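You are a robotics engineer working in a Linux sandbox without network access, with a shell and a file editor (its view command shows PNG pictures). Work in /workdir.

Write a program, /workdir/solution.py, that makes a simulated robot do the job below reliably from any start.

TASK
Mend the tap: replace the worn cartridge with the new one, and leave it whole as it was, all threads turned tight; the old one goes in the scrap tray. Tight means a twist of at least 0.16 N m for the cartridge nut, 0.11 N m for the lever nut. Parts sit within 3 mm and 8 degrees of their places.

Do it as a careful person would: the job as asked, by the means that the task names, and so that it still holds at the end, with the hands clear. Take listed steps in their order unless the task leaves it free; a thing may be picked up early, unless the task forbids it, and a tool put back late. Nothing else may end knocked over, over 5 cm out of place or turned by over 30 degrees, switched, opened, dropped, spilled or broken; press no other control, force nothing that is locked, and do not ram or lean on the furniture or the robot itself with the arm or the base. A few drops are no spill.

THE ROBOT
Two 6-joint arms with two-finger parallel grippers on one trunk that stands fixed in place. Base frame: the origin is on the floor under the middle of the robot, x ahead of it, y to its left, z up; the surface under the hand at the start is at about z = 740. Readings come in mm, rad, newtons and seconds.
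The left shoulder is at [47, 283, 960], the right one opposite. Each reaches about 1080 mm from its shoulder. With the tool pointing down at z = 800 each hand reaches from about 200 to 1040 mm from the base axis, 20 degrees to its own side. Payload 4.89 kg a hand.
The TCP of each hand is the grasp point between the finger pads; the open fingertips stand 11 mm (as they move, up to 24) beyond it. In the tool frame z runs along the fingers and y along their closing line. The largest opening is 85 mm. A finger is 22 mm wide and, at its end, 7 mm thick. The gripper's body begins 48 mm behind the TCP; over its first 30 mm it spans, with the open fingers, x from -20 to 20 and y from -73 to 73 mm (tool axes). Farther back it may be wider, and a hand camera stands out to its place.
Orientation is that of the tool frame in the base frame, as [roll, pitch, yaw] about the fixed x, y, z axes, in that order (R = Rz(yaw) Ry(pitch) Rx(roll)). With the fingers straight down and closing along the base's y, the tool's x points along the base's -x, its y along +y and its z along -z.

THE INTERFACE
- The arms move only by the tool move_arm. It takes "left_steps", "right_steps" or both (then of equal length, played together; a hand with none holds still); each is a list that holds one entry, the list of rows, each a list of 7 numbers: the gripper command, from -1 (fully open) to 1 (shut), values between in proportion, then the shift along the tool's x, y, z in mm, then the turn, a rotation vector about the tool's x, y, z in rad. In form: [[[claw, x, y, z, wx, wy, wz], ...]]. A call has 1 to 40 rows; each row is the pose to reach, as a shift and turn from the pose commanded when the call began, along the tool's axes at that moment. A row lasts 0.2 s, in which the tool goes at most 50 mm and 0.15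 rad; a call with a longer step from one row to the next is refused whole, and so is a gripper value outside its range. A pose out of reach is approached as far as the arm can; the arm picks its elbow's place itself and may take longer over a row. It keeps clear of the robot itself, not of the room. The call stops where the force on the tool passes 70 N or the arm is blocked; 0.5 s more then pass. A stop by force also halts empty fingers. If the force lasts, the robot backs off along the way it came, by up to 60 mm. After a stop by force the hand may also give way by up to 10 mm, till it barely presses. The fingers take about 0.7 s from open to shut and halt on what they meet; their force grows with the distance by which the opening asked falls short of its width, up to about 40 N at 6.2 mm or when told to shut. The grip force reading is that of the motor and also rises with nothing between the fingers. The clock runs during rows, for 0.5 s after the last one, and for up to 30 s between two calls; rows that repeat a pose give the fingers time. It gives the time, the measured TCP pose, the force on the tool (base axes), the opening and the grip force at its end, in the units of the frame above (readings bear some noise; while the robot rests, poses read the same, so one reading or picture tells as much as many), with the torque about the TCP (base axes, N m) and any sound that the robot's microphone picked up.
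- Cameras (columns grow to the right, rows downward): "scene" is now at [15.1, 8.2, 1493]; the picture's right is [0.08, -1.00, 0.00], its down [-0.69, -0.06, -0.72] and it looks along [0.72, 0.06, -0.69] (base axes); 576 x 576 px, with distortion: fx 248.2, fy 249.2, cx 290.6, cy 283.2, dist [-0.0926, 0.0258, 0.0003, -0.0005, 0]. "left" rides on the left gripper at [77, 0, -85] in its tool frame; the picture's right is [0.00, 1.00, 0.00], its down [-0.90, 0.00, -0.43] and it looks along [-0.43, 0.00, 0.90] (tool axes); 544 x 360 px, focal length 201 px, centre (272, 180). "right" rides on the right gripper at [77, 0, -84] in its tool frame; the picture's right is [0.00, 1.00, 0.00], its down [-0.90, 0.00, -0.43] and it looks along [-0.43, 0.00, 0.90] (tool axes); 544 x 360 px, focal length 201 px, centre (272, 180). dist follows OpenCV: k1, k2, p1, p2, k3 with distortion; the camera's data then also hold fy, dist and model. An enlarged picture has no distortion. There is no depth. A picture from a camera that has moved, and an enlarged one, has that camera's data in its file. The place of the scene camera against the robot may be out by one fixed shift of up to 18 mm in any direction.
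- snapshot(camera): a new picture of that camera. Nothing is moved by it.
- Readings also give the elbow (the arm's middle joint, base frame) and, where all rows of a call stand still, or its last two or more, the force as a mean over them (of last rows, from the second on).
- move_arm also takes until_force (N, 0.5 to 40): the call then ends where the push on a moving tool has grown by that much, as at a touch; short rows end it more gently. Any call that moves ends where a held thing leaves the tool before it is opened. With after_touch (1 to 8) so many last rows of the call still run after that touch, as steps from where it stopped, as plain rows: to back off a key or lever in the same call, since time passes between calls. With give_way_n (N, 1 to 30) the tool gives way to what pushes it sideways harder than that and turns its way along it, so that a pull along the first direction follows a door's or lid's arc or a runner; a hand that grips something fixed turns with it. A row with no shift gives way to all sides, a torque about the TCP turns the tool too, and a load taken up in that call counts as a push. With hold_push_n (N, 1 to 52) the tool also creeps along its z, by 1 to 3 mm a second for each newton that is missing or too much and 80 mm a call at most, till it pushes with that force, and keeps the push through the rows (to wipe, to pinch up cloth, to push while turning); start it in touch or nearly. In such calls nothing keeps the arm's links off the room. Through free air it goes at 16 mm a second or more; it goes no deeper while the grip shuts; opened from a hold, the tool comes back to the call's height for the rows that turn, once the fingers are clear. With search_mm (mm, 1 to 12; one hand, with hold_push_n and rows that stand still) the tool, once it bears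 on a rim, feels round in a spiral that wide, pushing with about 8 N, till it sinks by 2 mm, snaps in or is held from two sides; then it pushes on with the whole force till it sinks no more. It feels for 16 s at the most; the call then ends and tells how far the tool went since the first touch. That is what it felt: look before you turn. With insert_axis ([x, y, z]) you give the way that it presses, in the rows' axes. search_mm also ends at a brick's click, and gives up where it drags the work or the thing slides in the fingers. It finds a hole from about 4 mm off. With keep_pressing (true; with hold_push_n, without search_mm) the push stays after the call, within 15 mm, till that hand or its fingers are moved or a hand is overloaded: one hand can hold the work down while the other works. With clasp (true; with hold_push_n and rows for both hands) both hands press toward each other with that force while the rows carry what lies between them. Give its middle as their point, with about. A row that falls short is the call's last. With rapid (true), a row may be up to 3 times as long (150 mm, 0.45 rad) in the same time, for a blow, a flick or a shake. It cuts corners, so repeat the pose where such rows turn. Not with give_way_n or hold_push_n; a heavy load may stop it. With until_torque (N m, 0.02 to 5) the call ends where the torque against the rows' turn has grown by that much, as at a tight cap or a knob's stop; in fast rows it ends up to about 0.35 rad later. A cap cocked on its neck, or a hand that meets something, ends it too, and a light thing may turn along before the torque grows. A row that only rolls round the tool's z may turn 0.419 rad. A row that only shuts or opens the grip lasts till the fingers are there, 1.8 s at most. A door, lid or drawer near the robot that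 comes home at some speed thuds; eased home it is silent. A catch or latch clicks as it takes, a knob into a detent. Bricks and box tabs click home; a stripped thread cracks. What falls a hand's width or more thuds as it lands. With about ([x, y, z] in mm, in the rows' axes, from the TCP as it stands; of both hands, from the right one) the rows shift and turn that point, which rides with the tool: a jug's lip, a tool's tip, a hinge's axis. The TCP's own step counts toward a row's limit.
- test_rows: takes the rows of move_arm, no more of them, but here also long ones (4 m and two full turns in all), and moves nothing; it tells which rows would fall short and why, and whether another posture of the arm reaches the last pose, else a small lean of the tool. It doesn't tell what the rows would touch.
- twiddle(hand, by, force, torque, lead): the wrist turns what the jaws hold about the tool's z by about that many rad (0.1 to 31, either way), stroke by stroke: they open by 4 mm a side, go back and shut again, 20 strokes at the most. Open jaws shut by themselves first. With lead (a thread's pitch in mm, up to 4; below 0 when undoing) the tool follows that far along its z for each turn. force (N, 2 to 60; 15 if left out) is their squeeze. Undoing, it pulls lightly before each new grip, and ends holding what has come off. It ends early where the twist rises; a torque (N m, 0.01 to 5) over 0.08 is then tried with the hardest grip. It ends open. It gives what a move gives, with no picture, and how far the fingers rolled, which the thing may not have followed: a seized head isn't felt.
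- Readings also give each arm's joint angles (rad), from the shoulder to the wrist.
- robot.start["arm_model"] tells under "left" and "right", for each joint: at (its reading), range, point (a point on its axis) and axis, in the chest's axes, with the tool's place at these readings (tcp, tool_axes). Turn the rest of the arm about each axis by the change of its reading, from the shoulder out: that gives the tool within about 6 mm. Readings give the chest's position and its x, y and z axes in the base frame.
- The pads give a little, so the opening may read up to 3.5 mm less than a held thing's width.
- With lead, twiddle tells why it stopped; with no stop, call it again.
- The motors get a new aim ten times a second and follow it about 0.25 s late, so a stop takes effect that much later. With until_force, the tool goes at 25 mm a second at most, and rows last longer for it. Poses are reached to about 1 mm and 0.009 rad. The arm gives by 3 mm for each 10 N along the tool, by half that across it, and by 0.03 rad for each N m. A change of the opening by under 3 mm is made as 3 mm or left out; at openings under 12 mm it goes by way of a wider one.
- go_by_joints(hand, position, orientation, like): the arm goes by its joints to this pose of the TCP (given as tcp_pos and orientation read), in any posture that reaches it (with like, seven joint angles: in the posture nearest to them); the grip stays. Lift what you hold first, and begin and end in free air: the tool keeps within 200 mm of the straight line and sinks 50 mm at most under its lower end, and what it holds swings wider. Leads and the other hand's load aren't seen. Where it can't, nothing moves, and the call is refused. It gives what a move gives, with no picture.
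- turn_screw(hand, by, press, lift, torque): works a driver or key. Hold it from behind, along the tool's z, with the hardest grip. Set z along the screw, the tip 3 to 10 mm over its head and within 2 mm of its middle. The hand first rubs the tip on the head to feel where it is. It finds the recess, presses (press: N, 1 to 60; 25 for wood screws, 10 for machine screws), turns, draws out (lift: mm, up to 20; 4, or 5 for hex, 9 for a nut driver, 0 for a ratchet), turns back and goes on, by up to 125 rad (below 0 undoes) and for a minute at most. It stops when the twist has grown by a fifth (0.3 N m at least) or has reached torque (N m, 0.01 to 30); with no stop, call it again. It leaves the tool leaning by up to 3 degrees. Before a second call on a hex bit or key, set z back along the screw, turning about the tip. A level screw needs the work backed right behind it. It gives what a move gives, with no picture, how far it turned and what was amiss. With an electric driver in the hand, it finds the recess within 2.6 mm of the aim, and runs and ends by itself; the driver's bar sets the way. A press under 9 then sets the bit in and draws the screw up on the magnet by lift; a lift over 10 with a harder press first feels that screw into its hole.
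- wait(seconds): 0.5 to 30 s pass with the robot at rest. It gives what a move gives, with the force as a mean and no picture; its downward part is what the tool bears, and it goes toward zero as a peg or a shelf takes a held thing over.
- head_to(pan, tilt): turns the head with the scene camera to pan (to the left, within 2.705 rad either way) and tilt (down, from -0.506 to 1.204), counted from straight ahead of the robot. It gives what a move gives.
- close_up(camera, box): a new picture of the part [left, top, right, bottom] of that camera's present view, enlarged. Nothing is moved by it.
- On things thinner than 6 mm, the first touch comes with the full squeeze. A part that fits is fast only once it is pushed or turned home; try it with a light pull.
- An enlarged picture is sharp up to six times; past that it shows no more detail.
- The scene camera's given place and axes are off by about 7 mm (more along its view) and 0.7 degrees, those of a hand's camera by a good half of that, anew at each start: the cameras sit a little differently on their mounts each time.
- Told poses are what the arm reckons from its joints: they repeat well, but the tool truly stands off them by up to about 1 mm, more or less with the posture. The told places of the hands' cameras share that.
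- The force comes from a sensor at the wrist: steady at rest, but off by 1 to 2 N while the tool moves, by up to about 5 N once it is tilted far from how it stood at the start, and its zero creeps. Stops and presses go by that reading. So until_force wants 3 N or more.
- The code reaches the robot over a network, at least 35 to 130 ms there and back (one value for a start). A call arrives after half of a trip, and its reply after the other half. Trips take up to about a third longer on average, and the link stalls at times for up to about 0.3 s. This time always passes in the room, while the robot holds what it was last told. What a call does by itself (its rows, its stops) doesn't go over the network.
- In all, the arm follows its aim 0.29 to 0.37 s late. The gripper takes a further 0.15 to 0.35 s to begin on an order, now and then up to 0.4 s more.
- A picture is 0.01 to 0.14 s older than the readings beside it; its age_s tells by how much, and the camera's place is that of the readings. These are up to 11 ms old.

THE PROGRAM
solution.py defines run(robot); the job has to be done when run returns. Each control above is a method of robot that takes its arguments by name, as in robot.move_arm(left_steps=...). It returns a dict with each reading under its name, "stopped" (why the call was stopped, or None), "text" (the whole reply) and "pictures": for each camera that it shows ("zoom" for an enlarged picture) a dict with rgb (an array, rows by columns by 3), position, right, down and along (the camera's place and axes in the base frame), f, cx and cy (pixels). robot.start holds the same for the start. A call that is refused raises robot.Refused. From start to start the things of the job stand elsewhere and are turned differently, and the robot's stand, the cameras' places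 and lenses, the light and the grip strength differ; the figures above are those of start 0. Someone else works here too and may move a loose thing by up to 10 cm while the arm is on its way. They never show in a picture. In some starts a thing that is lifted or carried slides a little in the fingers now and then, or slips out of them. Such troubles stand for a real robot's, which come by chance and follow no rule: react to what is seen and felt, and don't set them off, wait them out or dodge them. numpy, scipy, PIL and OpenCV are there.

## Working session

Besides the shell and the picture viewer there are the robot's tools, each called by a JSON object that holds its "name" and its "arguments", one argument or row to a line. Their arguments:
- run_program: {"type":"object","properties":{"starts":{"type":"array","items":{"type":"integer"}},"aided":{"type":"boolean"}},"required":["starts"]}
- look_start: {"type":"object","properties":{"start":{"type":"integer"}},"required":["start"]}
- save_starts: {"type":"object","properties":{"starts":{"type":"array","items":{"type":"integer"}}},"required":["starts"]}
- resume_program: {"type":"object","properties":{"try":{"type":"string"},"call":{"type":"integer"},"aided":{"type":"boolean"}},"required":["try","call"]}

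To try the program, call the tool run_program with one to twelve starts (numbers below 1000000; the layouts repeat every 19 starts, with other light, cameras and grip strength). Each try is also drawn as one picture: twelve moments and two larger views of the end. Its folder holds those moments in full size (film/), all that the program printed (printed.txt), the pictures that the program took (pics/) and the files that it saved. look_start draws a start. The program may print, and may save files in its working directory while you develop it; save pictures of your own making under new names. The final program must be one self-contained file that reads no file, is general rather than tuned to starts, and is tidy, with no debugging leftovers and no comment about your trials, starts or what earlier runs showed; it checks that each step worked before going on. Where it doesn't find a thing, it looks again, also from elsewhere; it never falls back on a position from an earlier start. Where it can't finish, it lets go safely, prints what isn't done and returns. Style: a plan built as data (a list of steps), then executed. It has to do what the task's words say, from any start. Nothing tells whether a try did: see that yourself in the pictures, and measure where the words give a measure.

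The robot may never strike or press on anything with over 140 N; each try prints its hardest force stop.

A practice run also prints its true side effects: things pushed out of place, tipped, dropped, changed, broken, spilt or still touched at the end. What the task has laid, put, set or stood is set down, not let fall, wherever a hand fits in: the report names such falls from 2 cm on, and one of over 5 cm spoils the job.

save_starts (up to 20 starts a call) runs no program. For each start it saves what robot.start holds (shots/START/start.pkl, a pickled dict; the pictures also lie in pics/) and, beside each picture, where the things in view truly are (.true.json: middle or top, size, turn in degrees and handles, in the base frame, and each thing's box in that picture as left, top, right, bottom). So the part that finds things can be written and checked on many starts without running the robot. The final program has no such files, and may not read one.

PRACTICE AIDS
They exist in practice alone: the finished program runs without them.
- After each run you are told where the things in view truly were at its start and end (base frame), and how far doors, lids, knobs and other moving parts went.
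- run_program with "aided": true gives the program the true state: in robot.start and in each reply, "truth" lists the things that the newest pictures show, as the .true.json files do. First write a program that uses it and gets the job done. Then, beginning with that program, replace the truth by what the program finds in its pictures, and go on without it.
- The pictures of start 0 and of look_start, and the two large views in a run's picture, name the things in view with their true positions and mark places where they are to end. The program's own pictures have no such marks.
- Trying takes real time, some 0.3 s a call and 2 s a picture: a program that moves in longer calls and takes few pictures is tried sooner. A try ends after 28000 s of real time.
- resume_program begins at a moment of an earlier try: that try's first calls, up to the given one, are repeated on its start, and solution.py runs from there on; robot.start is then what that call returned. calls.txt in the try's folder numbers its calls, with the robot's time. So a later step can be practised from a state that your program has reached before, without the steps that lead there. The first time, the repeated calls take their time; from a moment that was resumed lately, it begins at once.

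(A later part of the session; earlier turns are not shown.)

```bash
cd /workdir; cat src/3_*.py
```

```text
# ---------------------------------------------------------------- vision

TABLE_RGB = np.array([140.0, 160.0, 130.0])     # pictures are balanced so that the table has this colour


def ramp(value, low, high):
    return np.clip((value - low) / (high - low), 0, 1)


class View:
    """A colour-balanced picture from the hand's camera."""

    def __init__(self, picture, gain, bias, mount, error):
        axes = np.array([picture["right"], picture["down"], picture["along"]], float).T
        self.told = Pose(picture["position"] - bias, Rotation.from_matrix(axes).as_matrix())
        self.tool = self.told @ mount.inverse()
        self.f = picture["f"]
        self.centre = np.array([picture["cx"], picture["cy"]]) - 0.5
        self.rgb = cv2.GaussianBlur((picture["rgb"] * gain).astype(np.float32), (0, 0), 0.7)
        self.maps = None
        self.correct(error)

    def correct(self, error):
        """Apply the camera's mounting error: a shift and a turn in its own axes."""
        self.camera = self.told @ Pose(error[:3], turn(error[3:]))

    def project(self, points):
        d = (np.asarray(points, float) - self.camera.pos) @ self.camera.rot
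        return d[..., :2] / np.maximum(d[..., 2:], 1.0) * self.f + self.centre

    def ground(self, pixel, z):
        ray = self.camera.rot @ np.r_[(pixel - self.centre) / self.f, 1]
        return self.camera.pos + ray * (z - self.camera.pos[2]) / ray[2]

    def scale(self, point):
        """Pixels per mm at a point."""
        return self.f / ((point - self.camera.pos) @ self.camera.rot[:, 2])

    def colour(self, name):
        """How well each pixel fits a named colour, from 0 to 1."""
        if self.maps is None:
            r, g, b = self.rgb.transpose(2, 0, 1)
            total = r + g + b + 10
            level, green, warm, rosy = total / TABLE_RGB.sum(), (g - (r + b) / 2) / total, (r - b) / total, (r - g) / total
            table = ramp(green, 0.025, 0.042) * ramp(abs(warm - 0.023), 0.075, 0.05) * ramp(level, 0.25, 0.35)
            red, blue = ramp(rosy, 0.15, 0.25), ramp(-warm, 0.12, 0.24)
            brass = ramp(warm, 0.23, 0.3) * (1 - red)
            wood = ramp(warm, 0.1, 0.14) * ramp(warm, 0.3, 0.25) * ramp(rosy, 0.13, 0.1) * ramp(rosy, 0, 0.02)
            ground = np.maximum(table, np.maximum(wood, red))
            dark = ramp(level, 0.65, 0.5) * (1 - np.maximum(red, blue)) * (1 - brass)
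            self.maps = dict(
                table=table, other=1 - table, red=red, blue=blue, brass=brass, wood=wood, plain=1 - brass,
                grey=(1 - table) * (1 - np.maximum(red, blue)), steel=(1 - ground) * (1 - np.maximum(brass, blue)),
                ground=ground, light=ramp(level, 0.4, 0.6), dark=dark, black=dark * (1 - ground))
        return self.maps[name]

    def sample(self, image, pixels):
        """Values at an array of pixels with two leading axes; 0 outside the picture."""
        return cv2.remap(image, np.ascontiguousarray(pixels, np.float32), None, cv2.INTER_LINEAR)

    def plan(self, name, grid, offset=(0, 0, 0)):
        """A colour as seen at the points of a level grid."""
        return self.sample(self.colour(name), self.project(grid + offset))


def level_grid(centre, half, step):
    ticks = step * np.arange(-(half // step), half // step + 1)
    x, y = np.meshgrid(ticks, ticks)
    return np.dstack([x, y, np.zeros_like(x)]) + centre


def disc(radius):
    return cv2.getStructuringElement(cv2.MORPH_ELLIPSE, (2 * int(radius) + 1,) * 2)


def peaks(score, grid, least, apart):
    """Indices of the three highest separate peaks of a score on a grid."""
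    score, found = score.copy(), []
    while score.max() > least and len(found) < 3:
        found.append(np.unravel_index(score.argmax(), score.shape))
        score[np.linalg.norm(grid - grid[found[-1]], axis=2) < apart] = 0
    return found


def find_oblongs(view, colour, grid, size):
    """Poses of the oblongs of a colour and size on a level grid, the best match first."""
    seen = view.plan(colour, grid)
    patch = level_grid(np.zeros(3), size[1], grid[0, 1, 0] - grid[0, 0, 0])
    yaws, scores = np.radians(np.arange(-90, 90, 6)), []
    for yaw in yaws:
        beyond = (np.abs(patch @ turn(yaw * UP))[..., :2] - np.array(size) / 2).max(2)
        inside, around = beyond < 0, (beyond >= 0) & (beyond < 20)
        scores.append(cv2.filter2D(seen, -1, inside / inside.sum() - around / around.sum()))
    scores = np.array(scores)
    return [upright(grid[v, u], yaws[scores[:, v, u].argmax()]) for v, u in peaks(scores.max(0), grid, 0.4, size[1])]


def round_spots(mask, area):
    """Middles of the compact blobs of about an area."""
    _, _, stats, middles = cv2.connectedComponentsWithStats(mask.astype(np.uint8))
    return [middle for (_, _, w, h, n), middle in zip(stats[1:], middles[1:])
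            if 0.3 * area < n < 2.2 * area and n > 0.55 * w * h]


def find_dots(view, foot):
    """The pixels of the lever's two dots and the lever's pose, if its foot is at a height."""
    z = foot + DOTS[0, 2]
    area = np.pi * (3 * view.f / (view.camera.pos[2] - z)) ** 2
    r, g, b = view.rgb.transpose(2, 0, 1)
    best, least = None, 2.0
    for red in round_spots(r - np.maximum(g, b) > 58, area):
        for blue in round_spots(b - np.maximum(g, r) > 32, area):
            left, right = view.ground(red, z), view.ground(blue, z)
            miss = abs(np.linalg.norm(left - right) - np.linalg.norm(DOTS[0] - DOTS[1]))
            if miss < least:
                yaw = np.arctan2(right[0] - left[0], left[1] - right[1])
                pos = (left + right) / 2 - turn(yaw * UP) @ DOTS.mean(0)
                best, least = (red, blue, upright(pos, yaw)), miss
    return best


def find_hole(view, near):
    """The pixel of the dark hole in the lever nut's top, which lies close to a point."""
    scale = view.scale(near)
    half = int(6 * scale)
    u, v = view.project(near).astype(int) - half
    grey = view.rgb[max(v, 0):v + 2 * half, max(u, 0):u + 2 * half].mean(2)
    if grey.shape != (2 * half, 2 * half):
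        return None
    spots = round_spots(grey < (np.median(grey) + np.percentile(grey, 3)) / 2, np.pi * (2.4 * scale) ** 2)
    return min(spots, key=lambda spot: np.linalg.norm(spot - half)) + [u, v] if spots else None


def calibrate(views, top):
    """The camera's mounting error and the lever's pose, from views all round the whole tap.

    top is the height of the lever nut's top, as felt with the fingers."""
    foot = top - LEVER_NUT.height - LEVER.height
    marks = np.r_[DOTS, [[0, 0, top - foot]]]
    sightings, guesses = [], []
    for view in views:
        dots = find_dots(view, foot)
        hole = find_hole(view, dots[2](marks[2])) if dots else None
        if hole is not None:
            sightings.append((view, np.array([dots[0], dots[1], hole])))
            guesses.append(dots[2])
    if len(sightings) < len(views) - 2:
        raise Trouble("the marks on the lever were not seen from enough sides")

    def misses(x):
        lever = upright([x[6], x[7], foot], x[8])
        rows = [x[3:6] * 5]
        for view, pixels in sightings:
            view.correct(x[:6])
            rows.append((view.project(lever(marks)) - pixels).ravel() / view.scale(lever.pos))
        return np.concatenate(rows)

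    start = np.r_[np.zeros(6), guesses[0].pos[:2], guesses[0].yaw]
    fit = least_squares(misses, start, loss="soft_l1", f_scale=0.2, x_scale=[1, 1, 1, .01, .01, .01, 1, 1, .03])
    if np.median(np.abs(fit.fun)) > 0.25:
        raise Trouble("the views of the tap do not agree")
    return fit.x[:6], upright([fit.x[6], fit.x[7], foot], fit.x[8])


def spot(part, view, centre, half, quarters=0):
    """Scores and rough poses of a part that rests within a square, tipped by some quarter turns; the best first."""
    if part is LEVER:
        dots = find_dots(view, centre[2])
        return [(1.0, dots[2])] if dots else []
    yaws, cells = (ROUND, 40) if quarters == 1 else ([0.0], 110)
    grid, patches = level_grid(centre, half, max(1.0, half / cells)), part.looks[quarters].patches
    scores = np.ones((len(yaws), *grid.shape[:2]))
    for score, yaw in zip(scores, yaws):
        for colour, points in patches:
            score *= np.mean([view.plan(colour, grid, point) for point in points @ turn(-yaw * UP)], axis=0)
    best = scores.max(0) ** (1 / len(patches))
    return [(best[v, u], part.resting(grid[v, u], yaws[scores[:, v, u].argmax()], quarters))
            for v, u in peaks(best, grid, 0.5, 30)]


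def outline(part, view, pose):
    """Points on the edges that a part shows in a view (in its own frame), and their directions."""
    look, eye = part.looks[pose.quarters], pose.inverse()(view.camera.pos)
    toward, distance = np.arctan2(eye[1], eye[0]), np.hypot(eye[0], eye[1])
    points, tangents = [], []

    def add(line):
        points.append(line)
        tangents.append(np.gradient(line, axis=0))

    for radius, z, least, most in look.rims:
        circle = ring(radius, z, int(24 + 3 * radius))
        facing = circle @ heading(toward) / radius
        seen = circle[(facing >= least - 1e-6) & (facing <= most + 1e-6)]
        points.append(seen)
        tangents.append(np.cross(UP, seen))
    for radius, low, high in look.walls:
        if distance > 1.5 * radius:
            for side in (-1, 1):
                rim = radius * heading(toward + side * np.arccos(radius / distance))
                add(segment(rim + low * UP, rim + high * UP, 12))
    for line in look.edges:
        add(line)
    if part.period == QUARTER and not pose.quarters:
        corners = np.c_[STEM, np.zeros(4)]
        front = [(a + b) @ (eye - a) > 0 for a, b in zip(corners, np.roll(corners, -1, 0))]
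        for k in range(4):
            a, b = corners[k], corners[(k + 1) % 4]
            add(segment(0.85 * a + 0.15 * b, 0.15 * a + 0.85 * b, 12) + (44.5 if front[k] else 62) * UP)
            if front[k] != front[k - 1]:
                add(segment(0.96 * a + 46 * UP, 0.96 * a + 61 * UP, 10))
    points, tangents = np.concatenate(points), np.concatenate(tangents)
    return points, tangents / np.linalg.norm(tangents, axis=1, keepdims=True)


def drawn_outline(part, view, pose):
    """A part's outline: its points, their pixels, and the directions across it in the picture."""
    points, tangents = outline(part, view, pose)
    pixels = view.project(pose(points))
    along = view.project(pose(points + 0.1 * tangents)) - pixels
    return points, pixels, along[:, ::-1] * [1, -1] / np.linalg.norm(along, axis=1, keepdims=True)


def edge_profiles(part, view, pose, reach):
    """Edge strength across a part's outline, up to a number of mm to either side."""
    points, pixels, normals = drawn_outline(part, view, pose)
    scale = view.scale(pose.pos)
    gap = max(2, int(round(0.5 * scale)))
    count = int(np.ceil(2 * reach * scale))
    ticks = 0.5 * np.arange(-count - gap, count + gap + 1)
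    probes = pixels[:, None] + ticks[:, None] * normals[:, None]
    values = np.sqrt(view.sample(view.rgb, probes) + 10)
    strength = np.linalg.norm(values[:, 2 * gap:] - values[:, :-2 * gap], axis=2)
    inside = ((probes > 0) & (probes < np.array(view.rgb.shape[1::-1]) - 1)).all(axis=(1, 2))
    return points, pixels, normals, ticks[gap:-gap] / scale, strength * inside[:, None]


def edge_score(part, view, pose):
    """How much of a part's outline lies on edges, from 0 to 1."""
    return np.tanh(edge_profiles(part, view, pose, 0.15)[4].mean(1) / 1.5).mean()


def fit_outline(part, view, pose_at, slack, reaches=(2.5, 1.6, 1.0, 0.6, 0.4)):
    """Move a part's outline on to the edges in a view.

    pose_at turns a vector of offsets into a pose; slack tells how large each is likely to be.
    Returns the offsets and the share of the outline that found an edge."""
    x = np.zeros(len(slack))
    for reach in reaches:
        points, pixels, normals, ticks, strength = edge_profiles(part, view, pose_at(x), reach)
        crests = np.zeros_like(strength)
        crests[:, 1:-1] = strength[:, 1:-1] * (strength[:, 1:-1] >= np.maximum(strength[:, :-2], strength[:, 2:]))
        best = (np.sqrt(crests) * np.exp(-(ticks / reach) ** 2)).argmax(1)
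        weights = ramp(crests[np.arange(len(best)), best], 0.3, 1.0)

        def misses(offsets):
            pose = pose_at(offsets)
            across = ((view.project(pose(points)) - pixels) * normals).sum(1) / view.scale(pose.pos)
            return np.r_[weights * (across - ticks[best]), 0.1 * offsets / slack]

        fit = least_squares(misses, x, loss="cauchy", f_scale=reach / 3, x_scale=slack)
        x = fit.x
    return x, np.mean((weights > 0.5) & (np.abs(fit.fun[:len(weights)]) < 0.3))


def fit_resting(part, view, guess):
    """The exact pose of a part that rests near a guess, and how well its outline fits."""
    def pose_at(x):
        swivel, pivot = turn(x[2] * UP * bool(part.period or guess.quarters == 1)), guess(part.height / 2 * UP)
        return Pose(pivot - swivel @ pivot + [x[0], x[1], 0], swivel) @ guess

    slack = np.array([3, 3, 0.2 if guess.quarters else 0.05])
    x, share = fit_outline(part, view, pose_at, slack)
    if part.period == QUARTER and not guess.quarters:
        guess = max((upright(pose_at(x).pos, yaw) for yaw in np.radians(np.arange(-45, 45, 1.5))),
                    key=lambda pose: edge_score(part, view, pose))
        x, share = fit_outline(part, view, pose_at, slack, (0.8, 0.5, 0.4))
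    return pose_at(x), share


def sweep(part, view, guess):
    """Of the poses round a rough guess at a fallen part, the one whose outline meets most edges."""
    middle = guess(part.height / 2 * UP)
    shifts = level_grid(np.zeros(3), 7, 0.7).reshape(-1, 3)
    offsets = view.project(middle + shifts) - view.project(middle)
    tones, found = np.sqrt(view.rgb + 10), []
    for yaw in np.radians(np.arange(0, 360, 4)) if guess.quarters == 1 else [0.0]:
        pose = Pose(middle - turn(yaw * UP) @ middle, turn(yaw * UP)) @ guess
        _, pixels, normals = drawn_outline(part, view, pose)
        sides = [view.sample(tones, pixels + side * view.scale(middle) * normals + offsets[:, None]) for side in (-0.6, 0.6)]
        scores = np.tanh(np.linalg.norm(sides[0] - sides[1], axis=2)).mean(1)
        found.append((scores.max(), Pose(pose.pos + shifts[scores.argmax()], pose.rot)))
    return max(found, key=lambda item: item[0])[1]


def recognise(part, view, standing):
    """The pose of a part that stands about as guessed, or has fallen over there, and how well its outline fits."""
    guesses = [standing] + [sweep(part, view, guess) for quarters in range(1, len(part.looks))
                            for _, guess in spot(part, view, standing.pos, 18, quarters)[:1]]
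    return max((fit_resting(part, view, guess) for guess in guesses), key=lambda fit: fit[1])


def fit_held(part, view, held):
    """Where a part sits between the pads now (in the tool's frame), and how well its outline fits."""
    pivot = held((part.tips + 8) * UP)

    def slid(x):
        tilt = turn([0, x[2], 0])
        return Pose(pivot - tilt @ pivot + [x[0], x[3], x[1]], tilt) @ held

    x, share = fit_outline(part, view, lambda x: view.tool @ slid(x), np.array([0.7, 0.7, 0.015, 0.3]))
    return slid(x), share


def apparent_shift(part, view, first, second):
    """How far apart a part's outlines lie in a view at two poses, in mm."""
    points = outline(part, view, first)[0]
    gaps = np.linalg.norm(view.project(first(points)) - view.project(second(points)), axis=1)
    return np.percentile(gaps, 90) / view.scale(first(part.middle))
```

```bash
cd /workdir; cat src/4_*.py src/5_*.py
```

```text
# ---------------------------------------------------------------- the hand

FULL_OPENING = 85.0
WRIST_SWING = 2.75      # how far the last joint is turned either way


def fingertip(width):
    """How far the fingertips stand beyond the TCP at an opening."""
    return np.interp(width, [0, 8, 16, 24, 40, 48, 60, 85], [23.8, 24.2, 24.1, 23.9, 22.5, 21.2, 18.8, 10.7])


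class Hand:
    """One arm with its gripper and camera, driven by poses in the base frame."""

    def __init__(self, robot, side):
        self.robot, self.side = robot, side
        self.read(robot.start)
        self.aim = self.pose                    # what the arm was last told; rows count from it
        self.opening = FULL_OPENING
        model = robot.start["arm_model"][side]
        joints, axes = np.array(model["point"]), np.array(model["axis"])
        self.base = joints[0] + robot.start["chest position"]
        self.wrist_sense = np.sign(axes[6, 2])
        self.offset = (joints[5] - joints[0]) @ axes[1]
        self.arm_length = sum(np.linalg.norm(np.cross(joints[b] - joints[a], axes[1])) for a, b in ((1, 3), (3, 4)))
        self.wrist_length = abs((joints[6] - joints[5]) @ axes[5])
        self.tool_length = abs(joints[5, 2] - model["tcp"][2])
        self.gain, self.bias, self.error = np.ones(3), np.zeros(3), np.zeros(6)
        self.lens = View(robot.start["pictures"][side], self.gain, self.bias, upright([0, 0, 0]), self.error)
        self.mount = self.pose.inverse() @ self.lens.told

    def read(self, reply):
        def value(name):
            return reply[f"{self.side}_{name}"]

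        self.pose = Pose(np.array(value("tcp_pos"), float), Rotation.from_euler("xyz", value("orientation")).as_matrix())
        self.force = np.array(value("force"), float)
        self.twist = value("torque")[2]
        self.width = value("grip_width")
        self.wrist = value("joint angles")[6]
        self.text = reply["text"]

    # -- the arm's shape

    def bearing(self, pos):
        """The direction in which the arm stretches to a place."""
        way = pos[:2] - self.base[:2]
        return np.arctan2(way[1], way[0]) - np.arcsin(self.offset / max(np.linalg.norm(way), 200))

    def angles(self, tool):
        """The yaw, as the wrist can take it, and the pitch of a pose."""
        bearing = self.bearing(tool.pos)
        yaw = bearing + wrap(tool.yaw - bearing)
        return yaw, np.arctan2(tool.rot[:, 2] @ heading(yaw), -tool.rot[2, 2])

    def wrist_joints(self, tool):
        """The middles of the wrist's joints, from the tool to the forearm."""
        outer = tool([0, 0, -self.tool_length])
        side = heading(self.bearing(outer) + np.pi / 2)
        link = np.cross(tool.rot[:, 2], side)
        inner = outer - self.wrist_length * link / np.linalg.norm(link)
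        return np.array([outer, inner, inner - self.offset * side])

    def spare_reach(self, tool):
        """By how much the arm could stretch further at a pose."""
        return self.arm_length - np.linalg.norm(self.wrist_joints(tool)[2] - self.base)

    def can_take(self, tool, spare=8):
        outer, inner, _ = self.wrist_joints(tool)
        swing = np.arccos(np.clip((inner - outer) @ tool.rot[:, 0] / self.wrist_length, -1, 1))
        return swing < WRIST_SWING + 0.05 and self.spare_reach(tool) > spare

    def drawn_in(self, tool):
        """A pose, brought nearer to the shoulder if the arm is too short for it."""
        return Pose(tool.pos - 1.5 * max(5 - self.spare_reach(tool), 0) * heading(self.bearing(tool.pos)), tool.rot)

    def balls(self, tool, opening):
        """Rows of x, y, z and radius: balls that enclose the hand and wrist."""
        y, z = opening / 2, fingertip(opening)
        balls = [(x, s * (y + 4), z - 5, 5) for x in (-6, 6) for s in (-1, 1)]
        balls += [(0, s * b, c, r) for s in (-1, 1) for b, c, r in ((y + 8, z - 26, 14), (y + 14, -30, 20), (52, -62, 23))]
        balls = np.array(balls + [(0, 0, -95, 44), (0, 0, -160, 44), (48, 0, -100, 25), (80, 0, -96, 27)], float)
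        return np.r_[np.c_[tool(balls[:, :3]), balls[:, 3]], np.c_[self.wrist_joints(tool), [55, 55, 55]]]

    def line(self, start, end, step=30.0):
        """The poses on a straight way, at most a row apart."""
        a, b = (np.r_[tool.pos, self.angles(tool)] for tool in (start, end))

        skew = turn_vector(stance(a[:3], *a[3:]).rot.T @ start.rot)

        def poses(count):
            shares = np.linspace(0, 1, int(np.ceil(max(count, 1))) + 1)
            return [self.drawn_in(stance(point[:3], *point[3:]) @ Pose(np.zeros(3), turn((1 - share) * skew)))
                    for share, point in zip(shares, a + np.outer(shares, b - a))]

        path = poses(max(np.linalg.norm((b - a)[:3]) / step, np.abs(np.r_[(b - a)[3:], skew]).sum() / 0.125))
        longest = np.linalg.norm(np.diff([tool.pos for tool in path], axis=0), axis=1).max()
        return (path if longest < 40 else poses(len(path) * longest / 35))[1:]

    # -- moving

    def play(self, rows, **options):
        """Run rows (shift and turn from the aim); tells whether the call was stopped."""
        steps = [[[1 - 2 * self.opening / FULL_OPENING, *map(float, row)] for row in rows]]
        reply = self.robot.move_arm(**{f"{self.side}_steps": steps}, **options)
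        self.read(reply)
        self.aim = self.pose if reply["stopped"] else self.aim @ Pose(np.array(rows[-1][:3]), turn(rows[-1][3:]))
        return bool(reply["stopped"])

    def move(self, tool, step=30.0):
        """Go straight to a pose through free air."""
        path = self.line(self.aim, tool, step)
        for first in range(0, len(path), 22):
            moves = [self.aim.inverse() @ pose for pose in path[first:first + 22]]
            stopped = self.play([np.r_[move.pos, turn_vector(move.rot)] for move in moves + moves[-1:]])
            if np.linalg.norm(self.aim.pos - self.pose.pos) > 6:
                self.open_to(self.opening)
            if stopped or np.linalg.norm(self.aim.pos - self.pose.pos) > 6:
                self.shift(30, 10)
                self.aim = self.pose
                raise Trouble("the hand was stopped on its way" if stopped else "the arm fell short")
        lag = self.aim.inverse() @ self.pose
        self.aim = self.aim @ Pose(0.5 * lag.pos, turn(0.5 * turn_vector(lag.rot)))

    def shift(self, rise, step=2.0, axial=False, **options):
        """Go up or down from the aim, plumb or along the tool's axis, also in touch; tells whether it was stopped."""
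        count = int(np.clip(np.ceil(abs(rise) / step), 1, 39))
        way = UP / self.aim.rot[2, 2] if axial else UP @ self.aim.rot
        rows = [np.r_[way * rise * (k + 1) / count, 0, 0, 0] for k in range(count)]
        return self.play(rows + rows[-1:], **options)

    def feel(self, z, force=4.0, step=2.0, axial=False):
        """Go down to a height, unless the hand touches something first; tells whether it did."""
        while self.aim.pos[2] - z > 0.05:
            if self.shift(-min(self.aim.pos[2] - z, 38 * step), step, axial, until_force=force):
                return True
        return False

    def spin(self, angle, lead=0.0, step=0.38, **options):
        """Roll the wrist, anticlockwise from above, following a thread; tells whether it was stopped."""
        count = max(int(np.ceil(abs(angle) / step)), 1)
        row = np.array([0, 0, -lead / (2 * np.pi), 0, 0, -1]) * angle / count
        for first in range(0, count, 39):
            rows = [row * (k + 1) for k in range(min(39, count - first))]
            if self.play(rows + rows[-1:], **options):
                return True
        return False

    def room_to_spin(self, sense):
        return WRIST_SWING - sense * self.wrist_sense * self.wrist

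    def open_to(self, opening):
        self.opening = min(opening, FULL_OPENING)
        self.play([np.zeros(6)] * 2)

    def look(self, point=None, half=None):
        """A picture; given a point, an enlarged one that shows some mm round it."""
        if point is None:
            picture = self.robot.snapshot(camera=self.side)["pictures"][self.side]
        else:
            self.lens.told = self.pose @ self.mount
            self.lens.correct(self.error)
            size = np.array(self.lens.rgb.shape[1::-1])
            box = size / 2 * np.clip(2 * half * self.lens.scale(point) / size[1], 1 / 6, 0.9)
            middle = np.clip(self.lens.project(point), box, size - box)
            corners = [int(round(x)) for x in np.r_[middle - box, middle + box]]
            picture = self.robot.close_up(camera=self.side, box=corners)["pictures"]["zoom"]
        return View(picture, self.gain, self.bias, self.mount, self.error)

    def match_camera(self, views, poses):
        """Make the camera's told places agree with the tool's, from views at several yaws and their poses.

        They differ by one shift in the base frame and one in the tool's; returns the first."""
        gaps = np.concatenate([view.tool.pos - pose.pos for view, pose in zip(views, poses)])
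        shifts = np.linalg.lstsq(np.vstack([np.c_[np.eye(3), pose.rot[:, :2]] for pose in poses]), gaps, rcond=None)[0]
        self.bias = self.bias + shifts[:3]
        self.mount = upright([*shifts[3:], 0]) @ self.mount
        return shifts[:3]


# ---------------------------------------------------------------- the bench

class Bench:
    """What is known of the table and the things on it."""
    CELL, TALL = 10.0, 290.0        # whatever is large and unknown counts as this tall

    def __init__(self):
        self.level = 740.0
        self.tap = self.tray = None
        self.fitted = [WORN, CARTRIDGE_NUT, DOME, LEVER, LEVER_NUT]
        self.loose = {}
        self.grid = level_grid([700, 0, self.level], 1000, self.CELL)
        self.bare = np.zeros(self.grid.shape[:2], bool)
        self.room = np.full(self.bare.shape, 1000.0)        # each cell's distance from the tall things
        self.inland = np.zeros(self.bare.shape)             # and from the table's edge

    def seat(self, part):
        return self.tap.raised(part.seat)

    @property
    def top(self):
        """The height of the tap, as far as it is built up."""
        return self.level + max([BODY_HEIGHT] + [part.seat + part.height for part in self.fitted])

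    def floor(self, place):
        """The point on the board, in the tray or on the table, under a place."""
        for pose, size, height in ((self.tap, BOARD_SIZE, BOARD_HEIGHT), (self.tray, TRAY_SIZE, TRAY_FLOOR)):
            if pose is not None and within(place, pose, size):
                return np.r_[place[:2], self.level + height]
        return np.r_[place[:2], self.level]

    def under(self, part, pose):
        return self.floor(pose(part.height / 2 * UP))

    def leave(self, part, pose):
        """Note that a part has come to rest under a pose."""
        self.loose[part] = part.resting(self.under(part, pose), pose.yaw, pose.quarters)

    def in_tray(self, part):
        return part in self.loose and within(self.under(part, self.loose[part]), self.tray, np.array(TRAY_SIZE) - 20)

    def by_the_spout(self, place):
        return within(place, self.tap @ upright([-SPOUT_LENGTH / 2, 0, 0]), (SPOUT_LENGTH + 40, 90))

    def note(self, view):
        """Take in where a view shows bare table; large things other than tap and tray count as tall."""
        self.grid[..., 2] = self.level
        table = cv2.morphologyEx((view.plan("table", self.grid) > 0.5).astype(np.uint8), cv2.MORPH_OPEN, disc(1))
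        labels = cv2.connectedComponents(table)[1]
        self.bare |= labels == 1 + np.bincount(labels.ravel(), minlength=2)[1:].argmax()
        hull = cv2.convexHull(cv2.findNonZero(self.bare.astype(np.uint8)))
        self.inland = self.distances(cv2.fillConvexPoly(np.zeros(self.bare.shape, np.uint8), hull, 1))
        unknown = ~self.bare & (self.inland > 0)
        for pose, size in ((self.tap, BOARD_SIZE), (self.tray, TRAY_SIZE)):
            if pose is not None:
                unknown &= ~within(self.grid, pose, np.array(size) + 40)
        tall = cv2.morphologyEx(unknown.astype(np.uint8), cv2.MORPH_OPEN, disc(4))
        self.room = self.distances(1 - tall)

    def distances(self, mask):
        return cv2.distanceTransform(mask.astype(np.uint8), cv2.DIST_L2, 5) * self.CELL

    def cells(self, points):
        steps = np.round((points[..., :2] - self.grid[0, 0, :2]) / self.CELL)
        return tuple(np.clip(steps, 0, len(self.grid) - 1).astype(int).T[::-1])

    def spout(self, underside=SPOUT_UNDERSIDE):
        """The columns that enclose the spout."""
        points = self.tap(segment([0, 0, SPOUT_HEIGHT], [-SPOUT_LENGTH, 0, SPOUT_HEIGHT]))
        return np.c_[points, [[17, self.level + underside]] * len(points)]

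    def columns(self, but=None):
        """Rows of x, y, top, radius and bottom: upright cylinders that enclose the known things."""
        shapes = [(pose(points) + radius * UP * (pose.quarters == 1), radius) for part, pose in self.loose.items()
                  if part is not but for points, radius in part.columns]
        if self.tap is not None:
            board = level_grid(BOARD_HEIGHT * UP, 80, 10).reshape(-1, 3)
            shapes += [(self.tap(board[np.abs(board[:, 0]) < BOARD_SIZE[0] / 2]), 12)]
            shapes += [(self.tap([BODY_HEIGHT * UP]), 26)]
            shapes += [(self.seat(part)(points), radius) for part in self.fitted
                       if part is not but for points, radius in part.columns]
        if self.tray is not None:
            corners = np.c_[np.sign(STEM) * TRAY_SIZE / 2, np.full(4, TRAY_HEIGHT)]
            shapes += [(self.tray(segment(a, b, 14)), 6) for a, b in zip(corners, np.roll(corners, 1, 0))]
        rows = [np.c_[points, [[radius, 0]] * len(points)] for points, radius in shapes]
        return np.concatenate(rows + [np.zeros((0, 5)) if self.tap is None else self.spout()])

    def clearance(self, balls, columns):
        """The least gap between some balls (rows of x, y, z and radius) and the things on the table."""
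        beside = np.linalg.norm(balls[:, None, :2] - columns[:, :2], axis=2) - columns[:, 3]
        above = np.maximum(balls[:, None, 2] - columns[:, 2], columns[:, 4] - balls[:, None, 2])
        known = np.hypot(np.maximum(beside, 0), np.maximum(above, 0)).min(1, initial=1000)
        unknown = np.hypot(self.room[self.cells(balls)], np.maximum(balls[:, 2] - self.level - self.TALL, 0))
        return (np.minimum(known, unknown) - balls[:, 3]).min()

    def in_sight(self, point, eye, columns):
        return self.clearance(np.c_[segment(point, eye, 120), np.zeros(120)], columns) > 0

    def free_places(self, part):
        """Places on the bare table with room round them, the handiest first."""
        free = (self.distances(self.bare) > 60) & (self.room > 130)
        places = self.grid[free]
        columns = self.columns(but=part)
        own = np.concatenate([points for points, _ in part.columns])[:, :2] @ self.tap.rot[:2, :2].T
        gaps = np.min([np.linalg.norm(places[:, None, :2] + point - columns[:, :2], axis=2) - columns[:, 3]
                       for point in own], axis=(0, 2))
        ways = places - self.tap.pos
        cost = (np.linalg.norm(ways, axis=1) + np.maximum(ways[:, 0], 0) + 5 * np.maximum(95 - gaps, 0)
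                + np.maximum(300 - self.inland[free], 0))
        return places[np.argsort(cost)]
```

```bash
cd /workdir; sed -n 1,380p src/6_job.py
```

```text
# ---------------------------------------------------------------- the job

PITCHES = (0, 0.15, -0.15, 0.3, -0.3, 0.45, -0.45, 0.6, -0.6)
LOOKOUTS = ((520, 120), (560, -80), (620, 330), (400, 120))     # x and y, to the hand's own side
LEANS = (0.65 - QUARTER, 0.65)      # the pitches between which a fallen part is given a quarter turn
ASKEW = np.array([0, 0.6, -0.6])    # turns of the fingers round the lever's hub that keep them off its handle
NUDGES = [(0, 0)] + [(r, a) for r in (0.9, 1.8) for a in np.radians([0, 180, 90, 270, 45, 225, 135, 315])]


class Job:
    def __init__(self, robot):
        self.hand, self.spare = Hand(robot, "left"), Hand(robot, "right")
        self.bench = Bench()
        self.part = None        # what the hand holds
        self.held = None        # its pose in the tool's frame
        self.width = None       # how wide it is between the pads
        self.gripped = None     # how the camera saw it there when it was taken
        self.misses = []        # where the hand has reached for it in vain

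    # -- getting about

    def clearance(self, tool, columns, opening=None):
        """The least gap between the hand at a pose, with what it holds, and the things round it."""
        balls = self.hand.balls(tool, self.hand.width if opening is None else opening)
        over_table = min(z - radius for _, _, z, radius in balls if radius > 22) - self.bench.level
        if self.part is not None:
            pose = tool @ self.held
            for points, radius in self.part.columns:
                middles = pose(points) + radius * UP * (1 - pose.quarters % 2)
                balls = np.r_[balls, np.c_[middles, np.full(len(middles), 1.3 * radius)]]
        return min(self.bench.clearance(balls, columns), over_table)

    def travel(self, end):
        """Go to a pose, rising only as far as the things on the way demand."""
        hand, start, columns = self.hand, self.hand.aim, self.bench.columns()
        margin = np.clip(min(self.clearance(start, columns), self.clearance(end, columns)) - 1, 5, 20)
        for height in np.arange(min(start.pos[2], end.pos[2]), self.bench.level + 520, 15):
            over = [tool.raised(max(height - tool.pos[2], 0)) for tool in (start, end)]
            if all(self.clearance(tool, columns) >= margin for tool in hand.line(*over, 15)):
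                break
        else:
            over = [start, end]
        for tool in (*over, end):
            if np.abs(tool.pos - hand.aim.pos).max() > 2 or tool is end:
                hand.move(tool)

    def best(self, tools, yaw, opening, but=None, headroom=0):
        """Of some poses the best: within reach, clear of things, upright, and near a yaw."""
        hand, columns = self.hand, self.bench.columns(but)

        def merit(tool):
            gap = self.clearance(tool, columns, opening)
            ease = min(gap, 14) + min(hand.spare_reach(tool), 40) / 5 - 2 * abs(wrap(tool.yaw - yaw))
            return min(gap, 2), -round(abs(hand.angles(tool)[1]) / 0.15), ease

        tools = [tool for tool in tools if hand.can_take(tool.raised(headroom))]
        if not tools:
            raise Trouble("a place is out of the arm's reach")
        return max(tools, key=merit)

    def off_the_spout(self, tool, way, opening=None):
        """The first pose along a way from which the hand can rise past the spout."""
        poses = [tool] + [Pose(tool.pos + distance * way, tool.rot) for distance in range(10, 150, 10)]
        return next((pose for pose in poses if self.clearance(pose, self.bench.spout(0), opening) > 2), tool)

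    def look_over(self, place, yaw=0.0, part=None):
        """Bring the camera to where it has a good view of a place, or of a part there."""
        hand, bench, columns = self.hand, self.bench, self.bench.columns(but=part)

        def sight(tool):
            eye = tool(hand.mount.pos)
            return (bench.in_sight(place + 10 * UP, eye, columns),
                    sum(bench.in_sight(point, eye, bench.spout()) for point in place + ring(25, 10, 4)))

        tools = [stance(place, a, pitch) @ upright([0, 0, -225]) for a in ROUND[::2] for pitch in PITCHES]
        sights = [(sight(tool), tool) for tool in tools if hand.can_take(tool)]
        most = max((seen for seen, _ in sights), default=None)
        self.travel(self.best([tool for seen, tool in sights if seen == most], yaw, hand.width))

    def look_out(self, x, y):
        """Go high over the table and take a wide view of it."""
        outward = np.sign(self.hand.base[1])
        self.travel(stance([x, outward * y, self.bench.level + 510], 0, 0.2))
        return self.hand.look()

    # -- finding things

    def find_tap(self):
        hand, bench = self.hand, self.bench
        self.spare.move(stance([380, 560 * np.sign(self.spare.base[1]), bench.level + 410]))
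        for x, y in LOOKOUTS:
            view = self.look_out(x, y)
            hand.gain = hand.gain * TABLE_RGB / np.median(view.rgb[40:200, 120:420], axis=(0, 1))
            view = hand.look()
            grid = level_grid([700, 0, bench.level + BOARD_HEIGHT], 700, 4)
            trays = find_oblongs(view, "red", grid, TRAY_SIZE)
            bench.tray = trays[0].raised(-BOARD_HEIGHT) if trays else bench.tray
            for board in find_oblongs(view, "wood", grid, BOARD_SIZE):
                hand.move(stance(board.pos + [-60, 0, 324]))
                dots = find_dots(hand.look(board.pos + LEVER.seat * UP, 90), bench.level + LEVER.seat)
                if dots:
                    bench.tap = dots[2].raised(-LEVER.seat)
                    bench.note(view)
                    return
        raise Trouble("the tap was not found")

    def measure_tap(self):
        """Calibrate the camera on the tap, and find the tap's axis, height and the way its lever points."""
        hand, bench = self.hand, self.bench
        views, poses, wide = [], [], []
        for height, swing in ((340, 0.3), (300, 1.9), (225, 2.4), (225, 0.8), (225, -0.8), (225, -2.4), (300, -1.3)):
            hand.move(stance(bench.tap.pos + height * UP, hand.bearing(bench.tap.pos) + swing))
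            views.append(hand.look(bench.seat(LEVER)([-10, 0, 25]), 55))
            poses.append(hand.pose)
            wide += [hand.look()] if height >= 300 else []
        bias = hand.match_camera(views, poses)
        for view in views + wide:
            view.told.pos -= bias
        lever = calibrate(views, bench.top)[1]
        hand.open_to(0)
        hand.move(stance(np.r_[lever.pos[:2], bench.top + fingertip(0) + 25], hand.bearing(lever.pos)))
        if not hand.feel(bench.top + fingertip(0) - 20):
            raise Trouble("the top of the tap was not felt")
        top = hand.pose.pos[2] - fingertip(0)
        hand.shift(20, 10)
        hand.open_to(FULL_OPENING)
        hand.error, lever = calibrate(views, top)
        bench.tap = lever.raised(-LEVER.seat)
        bench.level = bench.tap.pos[2]
        for view in wide:
            view.correct(hand.error)
            bench.note(view)

    def find_tray(self):
        hand, bench = self.hand, self.bench

        def see(centre, half):
            grid = level_grid(np.r_[centre[:2], bench.level + TRAY_HEIGHT - 6], half, 4)
            trays = find_oblongs(hand.look(), "red", grid, TRAY_SIZE)
            return upright(np.r_[trays[0].pos[:2], bench.level], trays[0].yaw) if trays else None

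        for lookout in (None, *LOOKOUTS):
            tray = bench.tray
            if lookout:
                self.look_out(*lookout)
                tray = see(np.array([700, 0]), 700)
            if tray is not None:
                self.look_over(tray.pos + (60 * UP if self.part else 0), hand.bearing(tray.pos))
                tray = see(tray.pos, 240)
            if tray is not None:
                bench.tray = tray
                return
        raise Trouble("the scrap tray was not found")

    def at_hand(self, place):
        """Whether a place is over the table and within the arm's reach."""
        tool = stance(np.r_[place[:2], self.bench.level + 140], self.hand.bearing(place), max(PITCHES))
        return self.bench.inland[self.bench.cells(place)] > 20 and self.hand.can_take(tool)

    def may_be(self, part, pose, view):
        """Whether a view can show a part at a pose: at hand, not behind something else, and not another part."""
        bench, middle = self.bench, pose(part.height / 2 * UP)
        if any(np.linalg.norm((middle - where(other.height / 2 * UP))[:2]) < other.radius
               for other, where in bench.loose.items() if other is not part):
            return False
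        if part is WORN and view.plan("blue", pose(ring(10, 20))[None]).mean() > 0.15:
            return False
        return self.at_hand(middle) and bench.in_sight(middle + 5 * UP, view.camera.pos, bench.columns(but=part))

    def sightings(self, part, centre, half):
        """Scores and rough poses of what may be a part, in a picture of some mm round a place."""
        view = self.hand.look(centre, half)
        return [(score, pose) for quarters in range(len(part.looks))
                for score, pose in spot(part, view, centre, 130, quarters) if self.may_be(part, pose, view)]

    def likeliest(self, part, seen, apart):
        """The best four of some sightings that lie apart."""
        kept = []
        for score, pose in sorted(seen, key=lambda item: 0.1 * bool(item[1].quarters) - item[0]):
            if all(np.linalg.norm((pose(part.middle) - other(part.middle))[:2]) > apart for _, other in kept):
                kept.append((score, pose))
        return kept[:4]

    def guesses(self, part):
        """Places where a part may be: where it was last, wherever it seems to be from high up, and round the tap."""
        bench = self.bench
        if part in bench.loose:
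            yield bench.under(part, bench.loose[part])
        tiles = level_grid([700, 0, bench.level], 960, 240).reshape(-1, 3)
        tiles = [tile for tile in tiles if any(map(self.at_hand, tile + ring(100, 0)))]
        for lookout in LOOKOUTS:
            self.look_out(*lookout)
            seen = [item for tile in tiles for item in self.sightings(part, tile, 170)]
            yield from [bench.under(part, pose) for _, pose in self.likeliest(part, seen, 70)]
        yield from map(bench.floor, bench.tap(np.r_[ring(70, 0, 4) @ turn(0.8 * UP), [[-90, 0, 0]]]))

    def find(self, part):
        """Note where a loose part is; tells whether it was made out clearly, as one that leans on something is not."""
        hand, bench = self.hand, self.bench
        last_yaw = bench.loose[part].yaw if part in bench.loose else 0.0
        doubts = []
        for place in self.guesses(part):
            self.look_over(place, part=part)
            for score, guess in self.likeliest(part, self.sightings(part, place, 150), 8):
                view, floor = hand.look(guess(part.middle), part.span), bench.under(part, guess)
                standing = (spot(part, view, floor, 18) or [(0, upright(floor, guess.yaw))])[0][1]
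                pose, share = recognise(part, view, standing)
                if not self.may_be(part, pose, view):
                    continue
                if not part.period and not pose.quarters:
                    pose = upright(pose.pos, last_yaw)
                share -= 0.08 * sum(np.linalg.norm(pose(part.middle) - miss) < 30 for miss in self.misses)
                if share > 0.42:
                    bench.loose[part] = pose
                    return True
                if score > 0.75:
                    doubts.append((share, pose))
        if not doubts:
            raise Trouble(f"the {part.name} was not found")
        bench.loose[part] = max(doubts, key=lambda doubt: doubt[0])[1]
        return False

    # -- taking and leaving parts

    def pitches(self, part):
        """The pitches at which a part may be gripped.  Leaning, the hand reaches further towards the tray."""
        if part is not WORN:
            return [0] if part in self.bench.fitted else PITCHES
        hand, place = self.hand, self.bench.tray.pos + 110 * UP
        return [pitch for pitch in PITCHES if hand.can_take(stance(place, hand.bearing(place), pitch), 25)] or [max(PITCHES)]

    def grasps(self, part, pose, hold=None):
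        """The poses in which the tool can grip a part."""
        if pose.quarters:
            return self.fallen_grasps(part, pose, hold)
        yaws = pose.yaw + np.arange(0, 2 * np.pi - 0.1, min(part.period, np.pi)) if part.period else ROUND
        if part is LEVER and part not in self.bench.fitted:
            yaws = np.add.outer(yaws, ASKEW).ravel()
        pad, pitches = upright([0, 0, 8 - fingertip(part.width)]), self.pitches(part)
        return [stance(pose.pos + (part.tips + 8 + 11 * abs(pitch)) * UP, yaw, pitch) @ pad
                for yaw in yaws for pitch in pitches]

    def holds(self):
        return -3 < self.hand.width - self.width < 2

    def reach_round(self, part, tool, slack=4):
        """Bring the open fingers round a part, along the tool's axis."""
        hand, start = self.hand, self.hand.aim
        if hand.feel(tool.pos[2], 6, 4, axial=True) and hand.pose.pos[2] > tool.pos[2] + slack:
            hand.shift(max(start.pos[2] - hand.pose.pos[2], part.height), 10, axial=True)
            raise Trouble(f"the fingers did not get round the {part.name}")

    def grip(self, part, width=None):
        self.width = width or part.width
        self.hand.open_to(0)
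        if not self.holds():
            self.hand.open_to(self.width + 20)
            self.hand.shift(part.height + 10, 10, axial=True)
            raise Trouble(f"the grip on the {part.name} failed")

    def take(self, part, held):
        """Note that the hand holds a part."""
        self.part, self.held, self.misses = part, held, []
        self.bench.loose.pop(part, None)
        if part in self.bench.fitted:
            self.bench.fitted.remove(part)

    def see_held(self, held):
        """Where the held part is seen in the tool's frame, how well it is seen, and how far it seems from a pose."""
        part, tool = self.part, self.hand.pose
        view = self.hand.look((tool @ held)(part.middle), part.span)
        seen, share = fit_held(part, view, held)
        return seen, share, apparent_shift(part, view, tool @ held, tool @ seen)

    def choose_grasp(self, part, pose):
        """The tool's pose, its opening and the handhold for a loose part.  A miss changes the choice."""
        columns, retries, choices = self.bench.columns(but=part), len(self.misses) - 1, []
        yaw = pose.yaw + ASKEW[retries % 3] if part is LEVER else 1.2 * retries
        holds = part.handholds(pose)
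        for hold in np.roll(holds, -retries):
            for slack in (20, 9):
                opening = min(hold.width + slack, FULL_OPENING)
                tool = self.best(self.grasps(part, pose, hold), yaw, opening, part, 110)
                choices.append((self.clearance(tool, columns, opening), tool, opening, hold))
                if choices[-1][0] > 6:
                    return tool, opening, hold
        return max(choices, key=lambda choice: choice[0])[1:]

    def close_in(self, part, clear):
        """Bring the hand over a loose part and have a close look; returns the grasp and its handhold."""
        hand, bench = self.hand, self.bench
        for _ in range(3):
            known = bench.loose[part]
            tool, opening, hold = self.choose_grasp(part, known)
            over = tool.backed(bench.under(part, known)[2] + part.tallness(known) + 48 - tool.pos[2])
            over = self.off_the_spout(over, -tool.rot[:, 2], opening)
            if self.clearance(over, bench.columns(), opening) < 0:
                raise Trouble(f"there is no room for the hand at the {part.name}")
            if self.clearance(over, bench.columns()) < 8:
                hand.open_to(opening)
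            self.travel(over)
            view = hand.look(known(part.middle), part.span)
            pose, share = recognise(part, view, upright(bench.under(part, known), known.yaw))
            if share < (0.35 if pose.quarters else 0.45):
                if clear and not bench.by_the_spout(known(part.middle)):       # there, it may be hidden
                    break
                pose = known
            bench.loose[part] = pose
            if pose.quarters == known.quarters:
                hand.open_to(opening)
                moved = tool.pos + pose(part.middle) - known(part.middle)
                return min(self.grasps(part, pose, hold), key=lambda other: (
                    np.abs(other.rot - tool.rot).sum() + np.linalg.norm(other.pos - moved) / 1000)), hold
        raise Trouble(f"the {part.name} is no longer where it was seen")

    def pick_up(self, part):
        """Take a loose part upright.  One that leans or lies against something is first moved into the open."""
        hand, bench = self.hand, self.bench
        for _ in range(5):
            hand.open_to(FULL_OPENING)
            clear = self.find(part)
            self.misses.append(bench.loose[part](part.middle))
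            tool, hold = self.close_in(part, clear)
            hand.move(tool.backed(hand.aim.pos[2] - tool.pos[2]), 10)
            self.reach_round(part, tool, 4 if clear else part.radius)
            self.grip(part, hold.width)
            if hold != part.handholds(bench.loose[part])[0] or not clear:
                self.take(part, hand.pose.inverse() @ bench.loose[part])
                self.lift_out()
                self.lay_aside()
            elif bench.loose[part].quarters:
                self.stand_up(part, tool)
            else:
                break
        else:
            raise Trouble(f"the {part.name} does not stay upright")
        held = hand.pose.inverse() @ bench.loose[part]
        held.pos[1] = 0
        self.take(part, held)
        self.gripped = self.see_held(held)
        self.lift_out()

    def lift(self, rise, step=8.0):
        if self.hand.shift(rise, step) or not self.holds():
            raise Trouble(f"the {self.part.name} slipped out of the fingers")

    def lift_out(self):
        """Lift a part that lay loose, and draw it out if the spout is over it."""
        self.lift(20)
        tool, tap = self.hand.aim, self.bench.tap
        out = self.off_the_spout(tool, tap.rot[:, 1] * np.sign(tap.inverse()(tool([0, 0, -100]))[1]))
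        if out is not tool:
            self.hand.move(out, 10)

    def placings(self, place, yaws=ROUND, quarters=(0, 1, -1, 2)):
        """The poses of the tool in which the held part rests at a place."""
        tools = [self.part.resting(place, yaw, tipped) @ self.held.inverse() for yaw in yaws for tipped in quarters]
        return [tool for tool in tools
                if abs(tool.rot[2, 1]) < 0.5 and LEANS[0] - 0.1 < self.hand.angles(tool)[1] < LEANS[1] + 0.1]

    def over_tap(self, radius=10):
        return np.linalg.norm(((self.hand.pose @ self.held).pos - self.bench.tap.pos)[:2]) < radius

    def let_go(self, scatter=10):
        """Open the fingers, take them up off the part, and note where it stays, to within some mm."""
        bench, part, pose = self.bench, self.part, self.hand.pose @ self.held
        if self.over_tap(scatter) and pose.pos[2] > bench.level + SPOUT_HEIGHT:
            bench.fitted.append(part)
        else:
            bench.leave(part, pose)
        self.part = None
        self.hand.open_to(self.width + 18)
        self.hand.shift(part.height - part.tips + 15, 10)

    def set_down(self, tool):
        """Stand the held part where it is with the tool at a pose."""
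        hand, part = self.hand, self.part
        self.travel(tool.raised(40))
        touched = hand.feel(tool.pos[2] + 10, 5, 5) or hand.feel(tool.pos[2] - 12)
        if not self.holds():
```

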